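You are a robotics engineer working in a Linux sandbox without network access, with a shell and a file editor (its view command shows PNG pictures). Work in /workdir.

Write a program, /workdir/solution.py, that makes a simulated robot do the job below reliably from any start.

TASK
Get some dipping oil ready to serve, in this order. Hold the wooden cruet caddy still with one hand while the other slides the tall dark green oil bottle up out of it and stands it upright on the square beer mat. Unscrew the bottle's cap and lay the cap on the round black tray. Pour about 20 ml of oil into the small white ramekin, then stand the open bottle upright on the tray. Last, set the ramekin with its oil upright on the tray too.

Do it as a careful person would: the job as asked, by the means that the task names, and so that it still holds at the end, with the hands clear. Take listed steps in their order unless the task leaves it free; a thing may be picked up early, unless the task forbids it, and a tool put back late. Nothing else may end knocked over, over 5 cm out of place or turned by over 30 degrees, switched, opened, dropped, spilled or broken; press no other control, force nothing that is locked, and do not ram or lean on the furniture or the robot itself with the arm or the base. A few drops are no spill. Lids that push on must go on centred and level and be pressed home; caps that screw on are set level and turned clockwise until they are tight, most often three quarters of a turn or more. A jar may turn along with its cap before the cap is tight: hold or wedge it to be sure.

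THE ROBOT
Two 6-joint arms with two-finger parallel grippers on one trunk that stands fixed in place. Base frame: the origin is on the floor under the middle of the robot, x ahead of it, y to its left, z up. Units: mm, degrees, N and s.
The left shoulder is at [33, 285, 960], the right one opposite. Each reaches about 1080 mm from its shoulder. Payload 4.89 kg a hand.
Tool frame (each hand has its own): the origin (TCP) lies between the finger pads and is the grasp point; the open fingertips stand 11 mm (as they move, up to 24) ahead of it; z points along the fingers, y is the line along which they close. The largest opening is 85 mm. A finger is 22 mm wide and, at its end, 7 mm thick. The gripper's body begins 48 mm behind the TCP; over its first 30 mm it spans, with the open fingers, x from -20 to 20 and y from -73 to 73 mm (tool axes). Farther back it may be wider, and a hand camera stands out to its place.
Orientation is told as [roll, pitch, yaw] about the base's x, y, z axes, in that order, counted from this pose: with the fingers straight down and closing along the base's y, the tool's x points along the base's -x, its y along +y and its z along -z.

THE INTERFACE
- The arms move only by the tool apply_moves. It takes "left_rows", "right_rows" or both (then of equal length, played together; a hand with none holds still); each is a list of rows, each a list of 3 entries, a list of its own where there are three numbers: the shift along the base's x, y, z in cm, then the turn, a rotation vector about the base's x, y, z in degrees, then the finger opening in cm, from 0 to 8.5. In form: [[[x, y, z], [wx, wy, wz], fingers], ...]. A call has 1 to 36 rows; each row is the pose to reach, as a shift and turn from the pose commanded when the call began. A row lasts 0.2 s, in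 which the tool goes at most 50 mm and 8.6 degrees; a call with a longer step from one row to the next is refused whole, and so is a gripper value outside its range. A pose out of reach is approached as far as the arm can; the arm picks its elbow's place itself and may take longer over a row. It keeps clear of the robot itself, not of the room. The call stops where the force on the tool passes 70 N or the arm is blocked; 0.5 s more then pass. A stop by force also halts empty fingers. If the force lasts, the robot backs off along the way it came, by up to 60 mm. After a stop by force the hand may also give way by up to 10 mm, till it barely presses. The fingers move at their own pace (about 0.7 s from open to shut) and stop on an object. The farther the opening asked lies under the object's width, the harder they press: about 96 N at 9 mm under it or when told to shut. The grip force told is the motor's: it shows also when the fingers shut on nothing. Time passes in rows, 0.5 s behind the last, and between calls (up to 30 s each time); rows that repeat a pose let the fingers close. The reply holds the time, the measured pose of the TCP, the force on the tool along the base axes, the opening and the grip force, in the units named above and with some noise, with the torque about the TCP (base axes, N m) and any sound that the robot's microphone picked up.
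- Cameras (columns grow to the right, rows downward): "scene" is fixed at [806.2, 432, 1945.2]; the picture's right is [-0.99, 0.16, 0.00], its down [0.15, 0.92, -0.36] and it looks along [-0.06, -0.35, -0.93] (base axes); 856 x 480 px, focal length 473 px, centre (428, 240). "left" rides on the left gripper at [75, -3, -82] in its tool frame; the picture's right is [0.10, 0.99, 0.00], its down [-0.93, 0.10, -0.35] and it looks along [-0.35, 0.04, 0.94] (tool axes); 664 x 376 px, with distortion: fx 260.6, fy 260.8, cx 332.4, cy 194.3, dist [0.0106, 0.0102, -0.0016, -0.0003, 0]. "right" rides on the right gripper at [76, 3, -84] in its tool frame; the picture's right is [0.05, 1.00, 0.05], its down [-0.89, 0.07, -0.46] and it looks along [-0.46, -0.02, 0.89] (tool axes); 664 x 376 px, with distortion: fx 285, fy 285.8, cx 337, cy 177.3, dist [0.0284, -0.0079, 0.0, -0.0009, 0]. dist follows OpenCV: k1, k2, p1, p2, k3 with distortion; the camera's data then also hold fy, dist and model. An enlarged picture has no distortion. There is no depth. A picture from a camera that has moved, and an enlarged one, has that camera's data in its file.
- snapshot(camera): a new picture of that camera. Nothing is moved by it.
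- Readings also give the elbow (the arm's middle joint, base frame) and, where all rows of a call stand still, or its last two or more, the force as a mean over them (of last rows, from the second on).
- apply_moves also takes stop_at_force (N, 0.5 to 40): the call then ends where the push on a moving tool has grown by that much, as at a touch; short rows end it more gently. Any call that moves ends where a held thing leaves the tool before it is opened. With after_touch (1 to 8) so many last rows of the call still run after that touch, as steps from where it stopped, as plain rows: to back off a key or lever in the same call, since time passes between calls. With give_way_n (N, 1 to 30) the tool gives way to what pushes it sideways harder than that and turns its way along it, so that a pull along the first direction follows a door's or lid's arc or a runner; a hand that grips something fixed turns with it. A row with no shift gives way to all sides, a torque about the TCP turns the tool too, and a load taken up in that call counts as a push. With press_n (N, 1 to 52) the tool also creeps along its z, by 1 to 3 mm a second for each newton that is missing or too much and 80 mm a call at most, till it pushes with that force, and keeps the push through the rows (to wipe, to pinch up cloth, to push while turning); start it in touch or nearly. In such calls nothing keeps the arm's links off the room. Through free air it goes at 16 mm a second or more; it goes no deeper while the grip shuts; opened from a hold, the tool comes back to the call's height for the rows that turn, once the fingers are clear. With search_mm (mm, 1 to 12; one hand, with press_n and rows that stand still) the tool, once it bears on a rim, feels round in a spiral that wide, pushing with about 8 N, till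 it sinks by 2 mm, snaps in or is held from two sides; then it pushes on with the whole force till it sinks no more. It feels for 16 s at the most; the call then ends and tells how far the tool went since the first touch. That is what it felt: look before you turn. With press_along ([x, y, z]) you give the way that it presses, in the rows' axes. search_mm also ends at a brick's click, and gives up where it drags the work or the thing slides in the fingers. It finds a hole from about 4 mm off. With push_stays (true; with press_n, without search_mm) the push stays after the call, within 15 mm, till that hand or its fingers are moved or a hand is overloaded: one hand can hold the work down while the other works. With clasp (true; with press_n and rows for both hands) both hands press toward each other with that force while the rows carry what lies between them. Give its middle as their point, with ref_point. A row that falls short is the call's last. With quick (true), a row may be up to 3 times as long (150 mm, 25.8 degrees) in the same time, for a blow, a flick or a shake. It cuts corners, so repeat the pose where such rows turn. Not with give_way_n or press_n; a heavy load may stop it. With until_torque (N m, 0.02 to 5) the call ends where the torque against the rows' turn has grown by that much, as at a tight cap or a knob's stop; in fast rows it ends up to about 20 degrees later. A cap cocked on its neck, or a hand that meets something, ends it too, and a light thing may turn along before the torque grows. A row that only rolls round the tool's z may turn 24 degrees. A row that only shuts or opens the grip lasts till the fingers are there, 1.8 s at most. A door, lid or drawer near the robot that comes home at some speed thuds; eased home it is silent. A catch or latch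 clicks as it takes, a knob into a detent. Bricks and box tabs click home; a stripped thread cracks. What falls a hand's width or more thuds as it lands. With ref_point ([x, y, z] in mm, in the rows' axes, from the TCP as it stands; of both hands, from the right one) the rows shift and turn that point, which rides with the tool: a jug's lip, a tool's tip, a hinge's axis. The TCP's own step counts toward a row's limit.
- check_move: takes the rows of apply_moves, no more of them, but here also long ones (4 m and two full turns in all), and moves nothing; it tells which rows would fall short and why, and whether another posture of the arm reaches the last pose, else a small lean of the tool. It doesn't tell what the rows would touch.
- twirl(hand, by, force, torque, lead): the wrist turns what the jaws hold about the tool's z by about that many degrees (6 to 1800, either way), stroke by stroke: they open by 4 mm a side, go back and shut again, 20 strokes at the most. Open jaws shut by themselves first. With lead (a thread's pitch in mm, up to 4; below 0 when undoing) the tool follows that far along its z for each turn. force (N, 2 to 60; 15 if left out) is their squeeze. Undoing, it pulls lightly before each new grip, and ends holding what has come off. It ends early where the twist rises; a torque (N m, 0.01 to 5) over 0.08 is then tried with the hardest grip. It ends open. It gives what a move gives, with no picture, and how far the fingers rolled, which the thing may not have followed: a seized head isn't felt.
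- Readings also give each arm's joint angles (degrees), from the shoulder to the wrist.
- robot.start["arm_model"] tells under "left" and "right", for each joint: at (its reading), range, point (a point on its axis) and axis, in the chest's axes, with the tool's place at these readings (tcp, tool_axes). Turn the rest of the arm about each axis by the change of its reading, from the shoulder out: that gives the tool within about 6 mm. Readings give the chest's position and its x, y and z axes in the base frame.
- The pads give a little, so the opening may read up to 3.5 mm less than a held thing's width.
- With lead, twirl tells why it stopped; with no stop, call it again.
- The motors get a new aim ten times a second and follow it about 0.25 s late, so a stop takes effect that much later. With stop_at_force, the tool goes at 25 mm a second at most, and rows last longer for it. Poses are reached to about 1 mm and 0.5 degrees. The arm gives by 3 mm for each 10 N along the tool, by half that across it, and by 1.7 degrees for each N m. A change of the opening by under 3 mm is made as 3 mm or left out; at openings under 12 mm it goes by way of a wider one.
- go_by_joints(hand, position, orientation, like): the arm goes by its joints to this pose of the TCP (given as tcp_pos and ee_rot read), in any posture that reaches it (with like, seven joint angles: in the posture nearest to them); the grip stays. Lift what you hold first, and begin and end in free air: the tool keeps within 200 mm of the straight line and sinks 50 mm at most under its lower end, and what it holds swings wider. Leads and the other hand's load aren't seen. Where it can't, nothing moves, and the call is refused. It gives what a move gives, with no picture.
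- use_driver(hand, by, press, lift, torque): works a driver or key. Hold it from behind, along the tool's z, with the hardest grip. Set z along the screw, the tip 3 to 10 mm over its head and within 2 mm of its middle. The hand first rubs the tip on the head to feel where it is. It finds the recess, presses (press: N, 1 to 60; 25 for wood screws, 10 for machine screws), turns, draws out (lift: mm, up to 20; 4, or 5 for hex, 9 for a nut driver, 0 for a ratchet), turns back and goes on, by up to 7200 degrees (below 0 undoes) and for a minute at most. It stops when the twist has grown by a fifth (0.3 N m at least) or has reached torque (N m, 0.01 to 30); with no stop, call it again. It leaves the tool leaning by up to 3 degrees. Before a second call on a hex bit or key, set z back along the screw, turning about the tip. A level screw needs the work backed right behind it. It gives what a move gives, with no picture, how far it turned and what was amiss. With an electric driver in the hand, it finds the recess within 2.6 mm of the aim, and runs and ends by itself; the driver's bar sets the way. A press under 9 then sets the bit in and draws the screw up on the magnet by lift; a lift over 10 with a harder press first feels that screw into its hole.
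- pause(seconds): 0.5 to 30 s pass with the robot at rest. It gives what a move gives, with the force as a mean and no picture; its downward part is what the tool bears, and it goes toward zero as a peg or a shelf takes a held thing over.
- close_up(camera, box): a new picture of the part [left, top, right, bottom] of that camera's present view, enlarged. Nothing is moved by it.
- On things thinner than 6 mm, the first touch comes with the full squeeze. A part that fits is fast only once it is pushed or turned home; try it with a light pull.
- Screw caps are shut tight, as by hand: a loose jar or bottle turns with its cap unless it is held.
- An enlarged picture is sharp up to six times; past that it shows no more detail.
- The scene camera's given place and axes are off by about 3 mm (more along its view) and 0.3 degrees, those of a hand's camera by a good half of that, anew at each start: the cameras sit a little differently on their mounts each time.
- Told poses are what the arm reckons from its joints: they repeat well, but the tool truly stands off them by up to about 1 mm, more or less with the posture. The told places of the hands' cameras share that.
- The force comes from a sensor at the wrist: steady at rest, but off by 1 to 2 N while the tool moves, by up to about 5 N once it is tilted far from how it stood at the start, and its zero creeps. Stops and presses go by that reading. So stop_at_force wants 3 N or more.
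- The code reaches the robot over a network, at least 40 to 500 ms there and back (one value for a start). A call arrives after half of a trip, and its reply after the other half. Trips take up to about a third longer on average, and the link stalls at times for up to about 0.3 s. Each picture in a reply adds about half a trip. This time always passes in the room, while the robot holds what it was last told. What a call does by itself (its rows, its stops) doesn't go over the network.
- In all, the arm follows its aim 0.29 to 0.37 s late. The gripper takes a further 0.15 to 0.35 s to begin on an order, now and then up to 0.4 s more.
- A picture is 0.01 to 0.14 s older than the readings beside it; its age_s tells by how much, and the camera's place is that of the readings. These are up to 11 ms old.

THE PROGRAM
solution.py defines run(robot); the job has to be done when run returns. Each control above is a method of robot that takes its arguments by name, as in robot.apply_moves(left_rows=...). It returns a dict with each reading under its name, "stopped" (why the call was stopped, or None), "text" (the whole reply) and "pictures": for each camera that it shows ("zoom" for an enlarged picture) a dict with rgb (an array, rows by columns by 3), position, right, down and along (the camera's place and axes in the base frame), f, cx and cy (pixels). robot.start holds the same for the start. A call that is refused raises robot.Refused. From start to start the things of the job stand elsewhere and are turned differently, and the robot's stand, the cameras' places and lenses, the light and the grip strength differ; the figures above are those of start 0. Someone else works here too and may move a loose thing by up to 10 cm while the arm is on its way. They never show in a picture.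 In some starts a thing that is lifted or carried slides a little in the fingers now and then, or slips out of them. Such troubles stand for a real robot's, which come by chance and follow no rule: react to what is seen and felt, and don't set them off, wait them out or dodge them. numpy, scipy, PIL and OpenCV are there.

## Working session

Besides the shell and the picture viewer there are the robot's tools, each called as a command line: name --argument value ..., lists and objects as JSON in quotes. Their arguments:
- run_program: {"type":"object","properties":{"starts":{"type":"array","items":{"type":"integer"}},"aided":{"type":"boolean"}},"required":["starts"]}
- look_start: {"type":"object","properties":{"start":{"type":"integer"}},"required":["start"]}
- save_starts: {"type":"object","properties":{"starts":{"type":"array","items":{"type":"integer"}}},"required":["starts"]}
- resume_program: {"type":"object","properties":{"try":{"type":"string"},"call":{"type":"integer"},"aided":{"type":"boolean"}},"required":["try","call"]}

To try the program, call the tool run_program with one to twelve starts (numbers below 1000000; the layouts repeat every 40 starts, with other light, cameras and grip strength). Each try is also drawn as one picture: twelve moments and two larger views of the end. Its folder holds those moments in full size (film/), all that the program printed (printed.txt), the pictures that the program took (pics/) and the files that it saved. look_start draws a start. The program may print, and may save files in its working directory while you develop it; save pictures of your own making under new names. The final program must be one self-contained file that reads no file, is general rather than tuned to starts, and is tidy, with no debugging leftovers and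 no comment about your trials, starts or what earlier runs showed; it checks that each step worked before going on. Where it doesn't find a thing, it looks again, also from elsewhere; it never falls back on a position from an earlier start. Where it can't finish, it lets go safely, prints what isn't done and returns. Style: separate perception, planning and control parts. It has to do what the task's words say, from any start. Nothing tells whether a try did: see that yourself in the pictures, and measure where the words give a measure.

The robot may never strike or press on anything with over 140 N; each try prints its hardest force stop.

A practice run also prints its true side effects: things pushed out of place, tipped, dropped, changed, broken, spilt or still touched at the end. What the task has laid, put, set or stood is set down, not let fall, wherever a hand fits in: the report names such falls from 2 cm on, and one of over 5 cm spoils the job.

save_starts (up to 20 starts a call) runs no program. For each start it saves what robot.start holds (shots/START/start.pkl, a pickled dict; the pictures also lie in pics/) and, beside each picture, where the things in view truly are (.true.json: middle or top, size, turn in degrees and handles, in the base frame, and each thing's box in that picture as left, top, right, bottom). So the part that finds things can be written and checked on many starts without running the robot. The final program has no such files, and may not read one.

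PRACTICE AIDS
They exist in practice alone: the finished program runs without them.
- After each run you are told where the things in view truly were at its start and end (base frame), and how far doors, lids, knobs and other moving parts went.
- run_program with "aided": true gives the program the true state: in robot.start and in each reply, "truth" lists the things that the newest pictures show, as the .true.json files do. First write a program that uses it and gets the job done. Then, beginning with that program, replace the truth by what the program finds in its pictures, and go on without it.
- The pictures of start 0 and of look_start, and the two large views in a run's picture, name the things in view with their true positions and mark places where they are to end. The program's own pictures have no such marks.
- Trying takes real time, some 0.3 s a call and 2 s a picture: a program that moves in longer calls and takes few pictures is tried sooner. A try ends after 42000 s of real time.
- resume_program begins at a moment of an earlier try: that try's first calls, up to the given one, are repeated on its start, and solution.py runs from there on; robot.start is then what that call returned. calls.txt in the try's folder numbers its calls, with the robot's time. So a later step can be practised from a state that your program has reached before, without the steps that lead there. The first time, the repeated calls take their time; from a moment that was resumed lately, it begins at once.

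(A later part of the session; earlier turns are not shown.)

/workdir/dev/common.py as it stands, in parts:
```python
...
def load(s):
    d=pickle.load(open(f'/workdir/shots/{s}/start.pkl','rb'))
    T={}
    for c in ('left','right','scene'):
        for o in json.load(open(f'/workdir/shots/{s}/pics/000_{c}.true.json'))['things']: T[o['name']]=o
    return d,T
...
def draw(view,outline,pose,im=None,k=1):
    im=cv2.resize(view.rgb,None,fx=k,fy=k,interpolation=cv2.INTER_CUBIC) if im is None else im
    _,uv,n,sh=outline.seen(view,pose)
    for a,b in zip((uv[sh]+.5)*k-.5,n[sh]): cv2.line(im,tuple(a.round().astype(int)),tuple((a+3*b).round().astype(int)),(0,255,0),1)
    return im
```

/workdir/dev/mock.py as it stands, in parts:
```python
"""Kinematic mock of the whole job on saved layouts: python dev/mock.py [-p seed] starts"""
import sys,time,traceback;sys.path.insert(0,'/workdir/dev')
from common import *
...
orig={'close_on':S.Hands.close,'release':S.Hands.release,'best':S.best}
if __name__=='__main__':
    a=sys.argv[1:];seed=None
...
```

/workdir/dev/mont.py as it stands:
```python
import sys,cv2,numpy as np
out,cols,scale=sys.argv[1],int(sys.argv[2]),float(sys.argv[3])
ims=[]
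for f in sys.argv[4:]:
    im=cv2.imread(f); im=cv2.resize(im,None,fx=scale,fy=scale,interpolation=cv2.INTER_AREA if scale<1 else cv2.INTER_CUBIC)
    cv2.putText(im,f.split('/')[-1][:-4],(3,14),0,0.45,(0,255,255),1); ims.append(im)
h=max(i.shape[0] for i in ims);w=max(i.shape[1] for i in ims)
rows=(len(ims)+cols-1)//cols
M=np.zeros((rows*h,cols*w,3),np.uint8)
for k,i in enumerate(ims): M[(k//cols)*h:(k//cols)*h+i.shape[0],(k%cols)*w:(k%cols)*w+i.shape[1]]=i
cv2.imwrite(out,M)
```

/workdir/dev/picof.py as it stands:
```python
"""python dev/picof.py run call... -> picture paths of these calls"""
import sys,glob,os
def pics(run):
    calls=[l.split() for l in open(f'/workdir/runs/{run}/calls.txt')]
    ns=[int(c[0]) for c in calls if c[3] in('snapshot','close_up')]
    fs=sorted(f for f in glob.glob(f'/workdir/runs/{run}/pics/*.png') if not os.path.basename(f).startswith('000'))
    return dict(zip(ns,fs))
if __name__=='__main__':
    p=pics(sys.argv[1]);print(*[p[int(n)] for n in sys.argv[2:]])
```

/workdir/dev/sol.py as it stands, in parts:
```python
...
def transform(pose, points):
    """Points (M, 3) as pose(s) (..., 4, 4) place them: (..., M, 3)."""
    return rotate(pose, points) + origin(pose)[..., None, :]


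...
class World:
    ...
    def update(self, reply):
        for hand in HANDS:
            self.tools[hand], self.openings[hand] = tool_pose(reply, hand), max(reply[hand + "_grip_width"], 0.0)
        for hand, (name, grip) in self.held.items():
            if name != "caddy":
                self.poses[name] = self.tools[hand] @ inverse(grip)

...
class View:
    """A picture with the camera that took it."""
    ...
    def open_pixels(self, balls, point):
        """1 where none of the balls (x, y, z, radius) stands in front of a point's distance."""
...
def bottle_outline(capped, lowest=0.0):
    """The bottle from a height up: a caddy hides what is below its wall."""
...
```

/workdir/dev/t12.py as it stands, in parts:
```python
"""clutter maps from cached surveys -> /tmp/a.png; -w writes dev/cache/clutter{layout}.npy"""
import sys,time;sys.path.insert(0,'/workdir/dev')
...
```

```bash
cd /workdir && cat > dev/t14.py <<'EOF'
"""python dev/t14.py own|other files... overlays believed outline -> /tmp/a.png"""
import sys;sys.path.insert(0,'/workdir/dev')
from common import *
import sol as S
def mk(d):
    v=S.View.__new__(S.View);v.__dict__.update(d);return v
if __name__=='__main__':
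    ims=[]
    for f in sys.argv[2:]:
        D=pickle.load(open(f,'rb'))
        for n,w,balls in D['views']:
            if (w['camera']==D['hand'])!=(sys.argv[1]=='own'): continue
            v=mk(w);v.rgb=(255*(v.rgb/255)**.6).astype(np.uint8);O=S.bottle_outline(D['capped']);m=v.open_pixels(balls,S.transform(D['pose'],O.middle[None])[0])
            im=draw(v,O,D['pose']);im[cv2.morphologyEx(m,cv2.MORPH_GRADIENT,np.ones((2,2)))>0]=(0,128,255)
            k=min(664/im.shape[1],376/im.shape[0]);im=cv2.resize(im,None,fx=k,fy=k)[:376,:664];im=np.pad(im,((0,376-im.shape[0]),(0,664-im.shape[1]),(0,0)))
            cv2.putText(im,f.split('/')[-2][-2:]+f' #{n}',(3,14),0,.5,(255,255,0));ims.append(im)
    while len(ims)%3: ims.append(0*ims[0])
    cv2.imwrite('/tmp/a.png',np.vstack([np.hstack(ims[i:i+3]) for i in range(0,len(ims),3)])[...,::-1])
EOF
python dev/t14.py own runs/015_start54/slide0{33,39}.pkl runs/015_start73/slide{044,049,083,086,120,187}.pkl runs/015_start76/slide{033,075,185,210}.pkl
```

```text
(no output)
```

View /tmp/a.png

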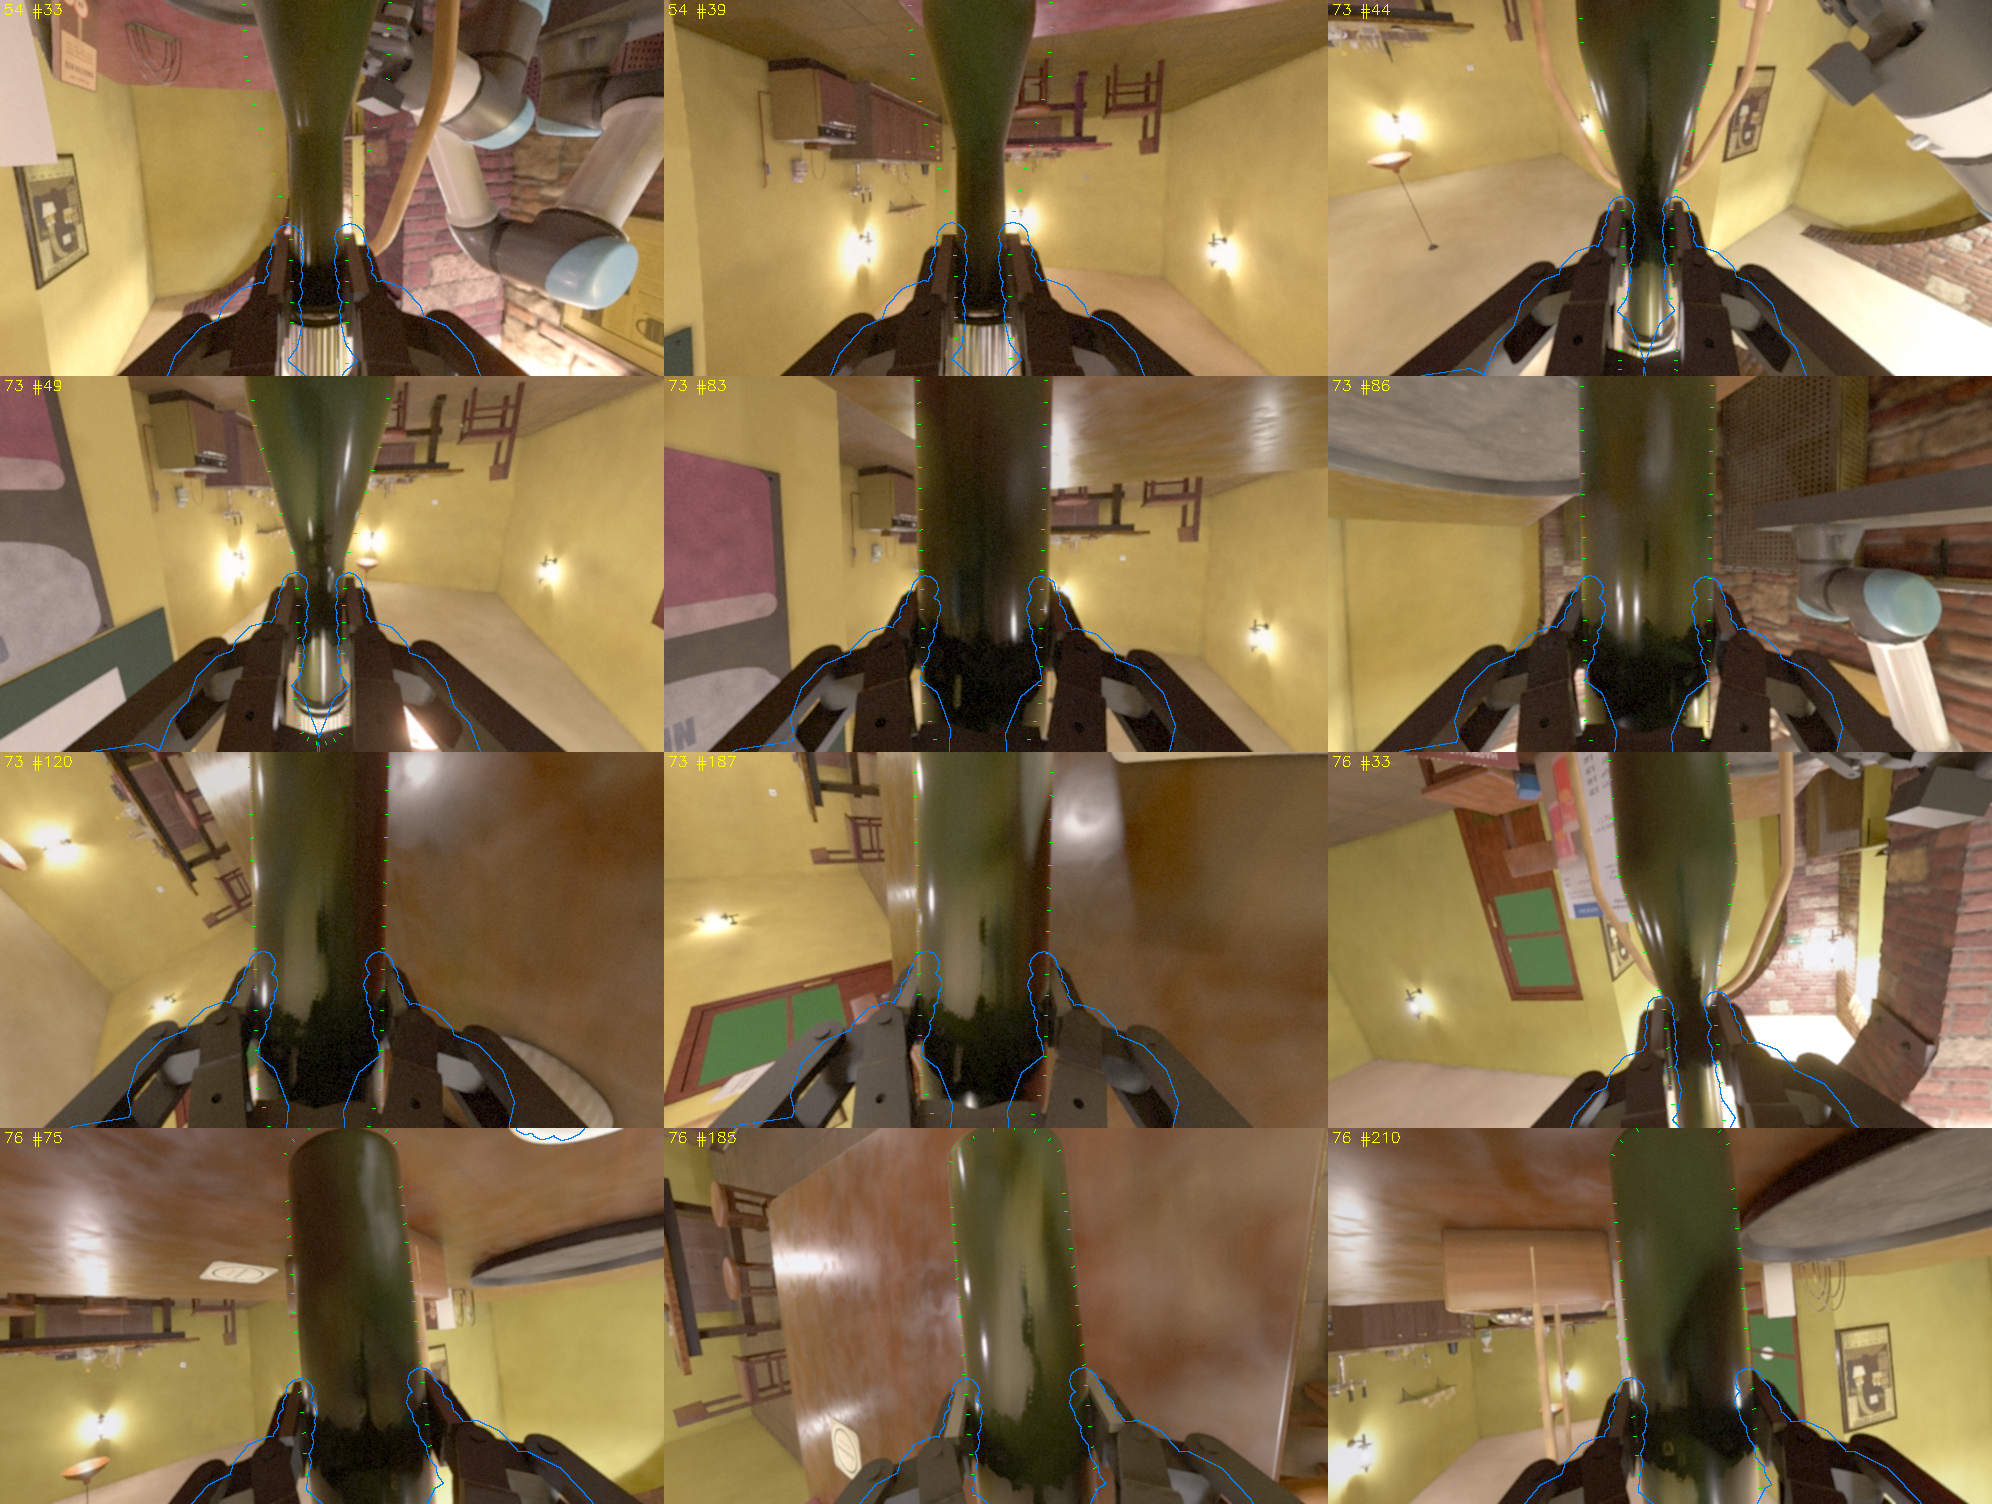

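```bash
cd /workdir && python dev/t14.py other runs/015_start54/slide0{33,39}.pkl runs/015_start73/slide{049,083,086,120,187,215}.pkl runs/015_start76/slide{060,130,185,213}.pkl
```

```text
(no output)
```

View /tmp/a.png

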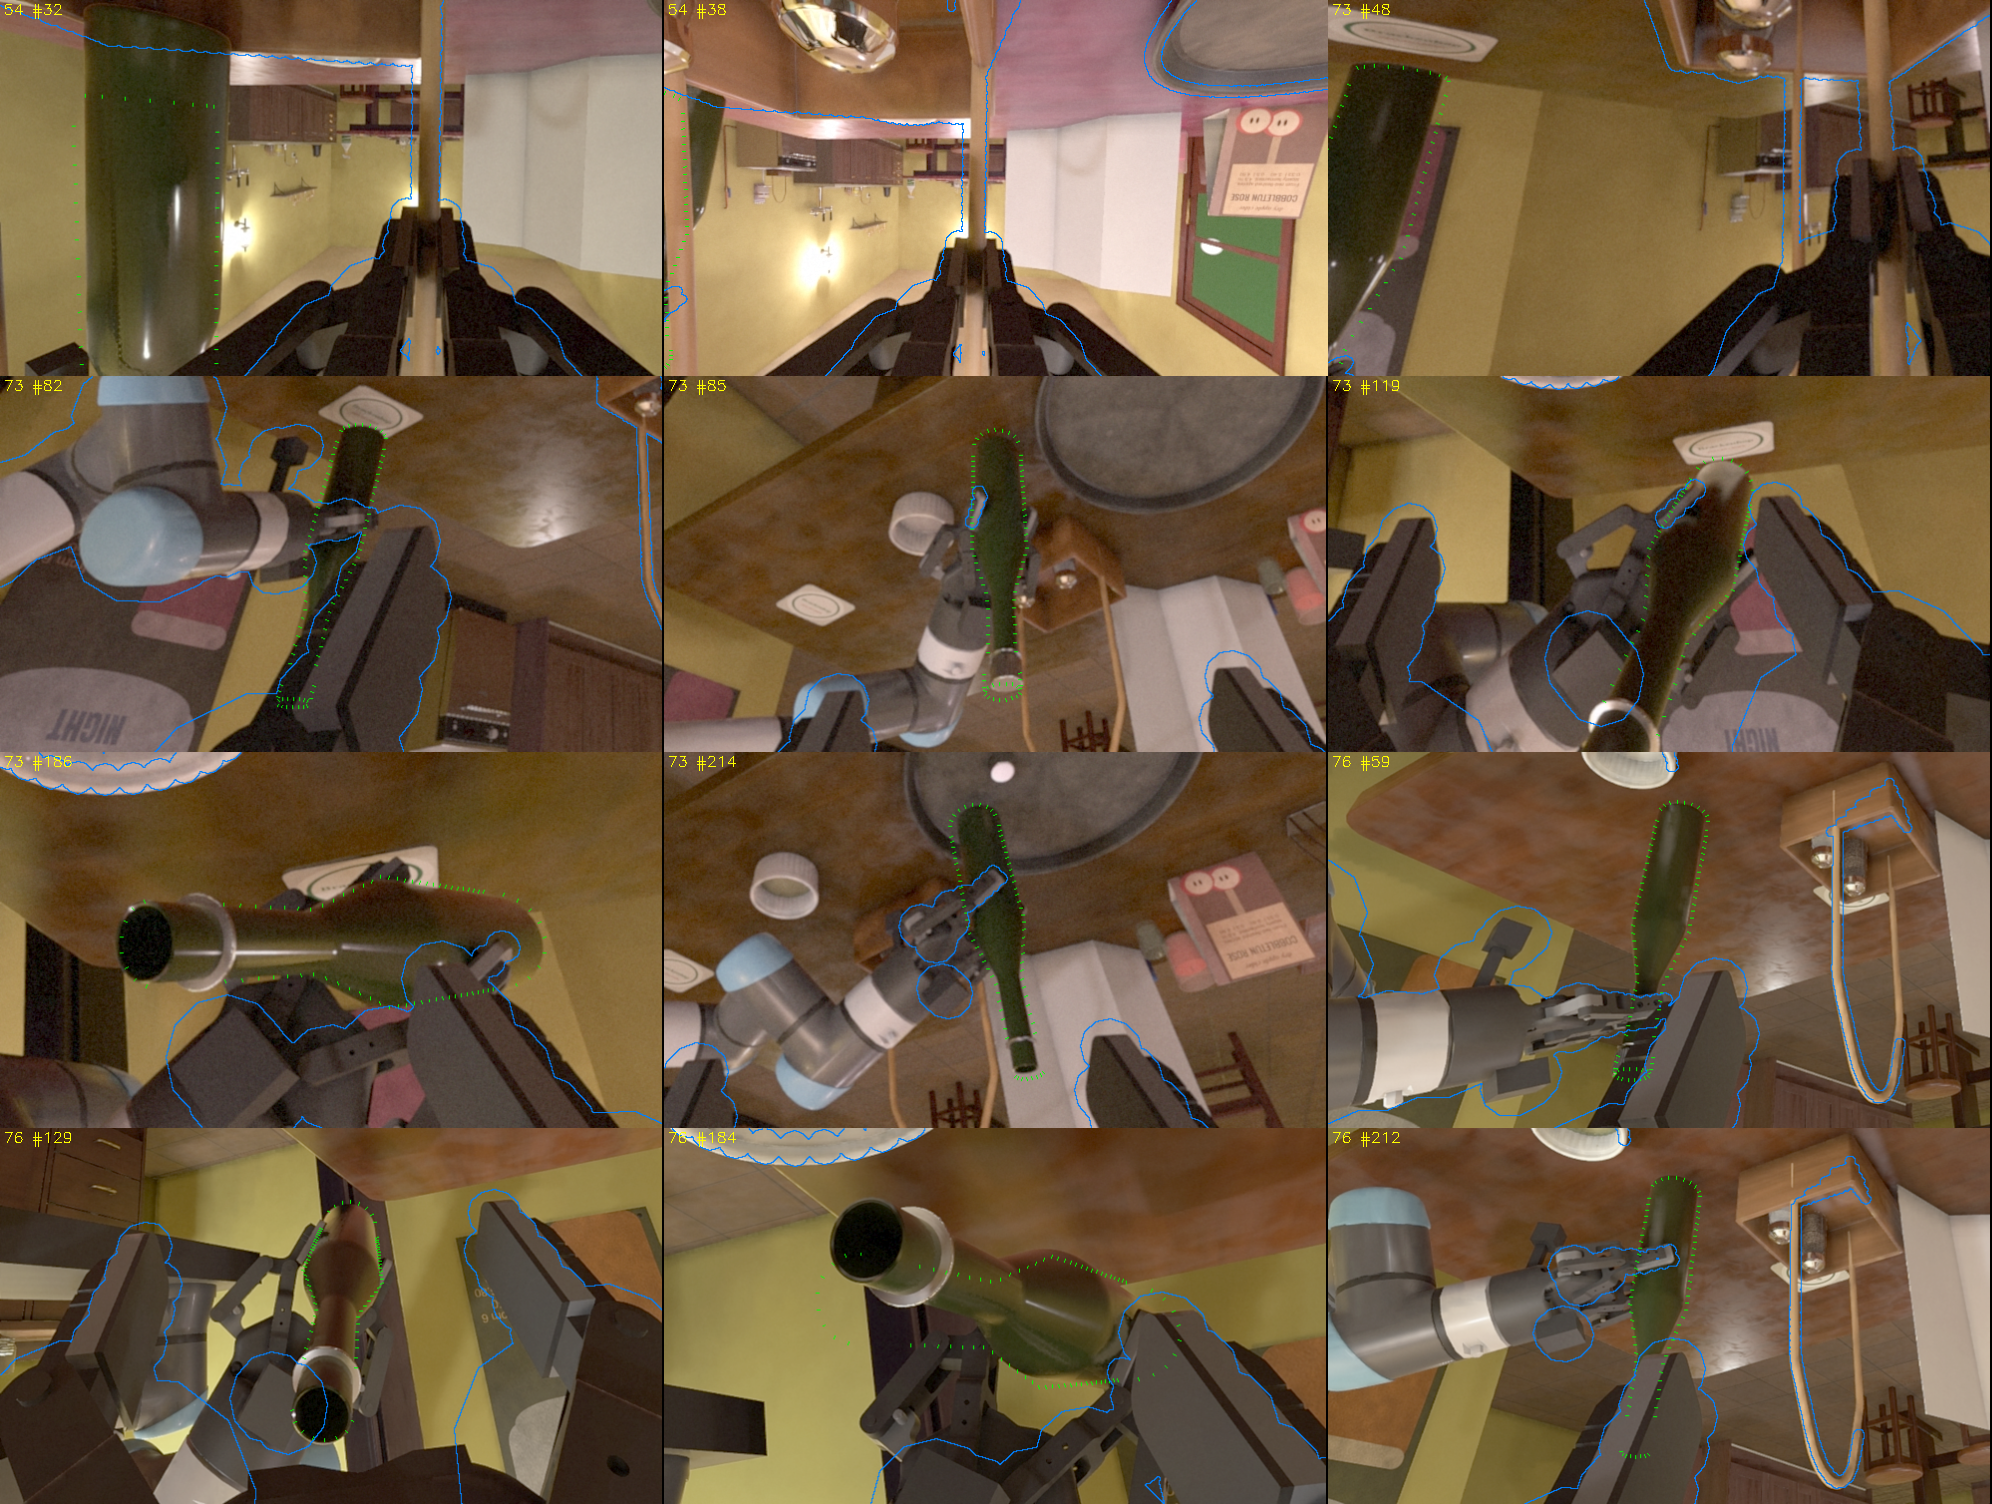

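```bash
cd /workdir && sed -n '/== set the ramekin/,$p' runs/015_start76/log.txt | cut -c1-220 | head -30; grep -E '^  (dash|oil)' runs/015_start76/log.txt | tail -8;  grep -E '^  (dash|oil)' runs/015_start73/log.txt | tail -8; sed -n 9,14p runs/015_start44/log.txt | cut -c1-200; python dev/mont.py /tmp/a.png 4 0.8 $(python dev/picof.py 015_start76 196 200 204) $(python dev/picof.py 015_start73 197 201 205 209)
```

```text
== set the ramekin on the tray
  see tray l#240:1.00/0.58 s#241:0.90/0.85 2 [762.7 597.9 749.5] err [-1.3  0.9 -1. ] sd [3.1 2.9 2.6]
  see ramekin r#242:1.00/1.00 s#243:0.98/1.00 2 [625.9  74.1 748.2] err [-0.1  0.1 -0.8] sd [2.  2.1 2.3]
244 367.2 l travel 25 [603.1 114.3 846.9] F [-0.1  0.8  0.5] M [-0.06, -0.01, 0.03] w 32.5   
  see ramekin l#245:0.98/0.90 r#246:1.00/0.95 2 [625.9  73.6 749.1] err [-0.1 -0.4  0.1] sd [1.6 1.6 1.7]
247 370.4 l reach_in 11 [594.  100.9 800.2] F [-0.3  0.5  0.6] M [-0.05, -0.05, 0.02] w 32.5   
248 372.1 l set_fingers 2 [594.3 101.  800.7] F [0.3 0.1 1.9] M [-0.05, -0.19, 0.01] w 7.2   
249 373.5 l take 4 [593.5 101.  836.1] F [ 0.1  0.4 -0.1] M [-0.05, 0.04, -0.03] w 0.0 stopped in row 4 (left hand): the held thing left the tool; the commanded pose is now the measured one  ramekin off [ 3.6  1.5 -2.9] 
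!! Trying to set the ramekin on the tray: the ramekin slipped out of the left hand
250 375.2 l set_fingers 2 [593.4 101.  836.1] F [-0.1  0.5  0.1] M [-0.06, 0.0, -0.02] w 31.9   
251 376.7 l release 4 [602.5 114.1 883.4] F [-0.3  0.6  0.3] M [-0.07, -0.04, 0.01] w 31.9   
  see ramekin l#252:1.00/1.00 r#253:0.98/1.00 2 [625.5  75.2 748. ] err [-0.5 -1.8 -1. ] sd [1.5 1.6 1.7]
  see tray s#254:0.85/1.00 r#255:0.80/0.49 2 [761.5 596.6 748.2] err [-2.5 -0.4 -2.3] sd [2.9 3.  2.9]
  see ramekin l#256:1.00/1.00 r#257:0.98/1.00 2 [625.6  76.  748.8] err [-0.4 -1.  -0.2] sd [1.5 1.6 1.7]
258 380.9 l travel 4 [610.3 119.3 848.1] F [-0.3  0.7  1. ] M [-0.06, -0.06, 0.04] w 31.9   
  see ramekin l#259:0.98/0.90 r#260:1.00/1.00 2 [625.7  76.2 749.1] err [-0.3 -0.8  0.1] sd [1.5 1.6 1.6]
261 384.1 l reach_in 11 [598.3 108.9 800.6] F [-0.2  0.3  1.3] M [0.02, -0.06, -0.01] w 31.9   
262 386.0 l set_fingers 2 [598.7 108.8 801.4] F [ 0.9 -0.6  3. ] M [-0.33, -0.28, 0.04] w 7.2   
263 387.5 l take 4 [598.1 109.  835.6] F [-0.1  0.  -1.9] M [0.1, 0.05, -0.01] w 7.2   ramekin off [-1.2  2.1  1.8] tilt 0.8/3
264 395.3 l travel 34 [683.  541.2 840.4] F [ 0.9 -0.8 -2.2] M [0.01, 0.12, 0.05] w 7.2   ramekin off [-1.1  0.6  1.4] tilt 0.4/2
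  see tray l#265:0.92/0.74 s#266:0.95/0.90 2 [761.4 596.  749.8] err [-2.6 -1.  -0.7] sd [2.2 2.2 2.5]
267 396.5 l put 1 [682.4 540.2 841.7] F [ 0.9 -0.7 -2.1] M [0.0, 0.13, 0.04] w 7.2   ramekin off [-0.4  1.   2.2] tilt 0.3/2
268 399.9 l lower 25 [681.7 540.4 807.7] F [ 1.  -0.8 -2.8] M [0.03, 0.11, 0.07] w 7.2 stopped in row 14 (left hand): the force on the tool changed by as much as was asked; the commanded pose now l  ramekin off [-1.4  0.
269 401.4 l set_fingers 2 [681.8 540.3 807.8] F [ 0.7 -0.8 -0.5] M [0.1, 0.1, 0.05] w 32.5   
270 402.9 l release 4 [668.4 532.6 855.4] F [ 0.6 -0.5 -0.6] M [0.06, 0.11, 0.03] w 32.5   
  see ramekin l#271:0.98/0.90 r#272:1.00/0.87 2 [664.6 578.4 752.4] err [-1.4 -0.6 -0.6] sd [1.6 1.7 1.7]
  see tray l#273:0.89/0.79 s#274:0.95/0.90 2 [761.5 595.9 750.4] err [-2.5 -1.1 -0.1] sd [2.1 2.1 2.5]
== leave the caddy in its place
== take the hands away
275 406.7 l travel 12 [ 500.2  488.2 1226.1] F [ 0.7  0.2 -1.1] M [-0.08, 0.08, -0.05] w 32.5   
  oil #192 0.0
  dash 90.32 x4 -> 0.0
  oil #196 0.8
  dash 91.42 x4 -> 0.8
  oil #200 7.2
  dash 91.83 x4 -> 7.2
  oil #204 28.9
  dash 91.92 x4 -> 28.9
  oil #197 5.0
  dash 91.26 x4 -> 5.0
  oil #201 7.0
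  dash 91.44 x4 -> 7.0
  oil #205 12.7
  dash 91.77 x4 -> 12.7
  oil #209 20.5
  dash 91.90 x4 -> 20.5
table 742.577860817319 scene err [-2.5 -2.   3.3] clutter 6581 tray 338.34695649016 [343.0, 343.0, 23.0] mat [-1.  -1.4  2.4] ramekin [-0.4 -1.8  2.6] tray [-3.7 -1.7  3.1] caddy [-1.7 -1.2  1.5] bott
== stand the bottle on the beer mat
!! Trying to stand the bottle on the beer mat: no way was found to hold the caddy and draw out the bottle
!! Trying to stand the bottle on the beer mat: no way was found to hold the caddy and draw out the bottle
!! Trying to stand the bottle on the beer mat: no way was found to hold the caddy and draw out the bottle
!! Trying to stand the bottle on the beer mat: no way was found to hold the caddy and draw out the bottle
```

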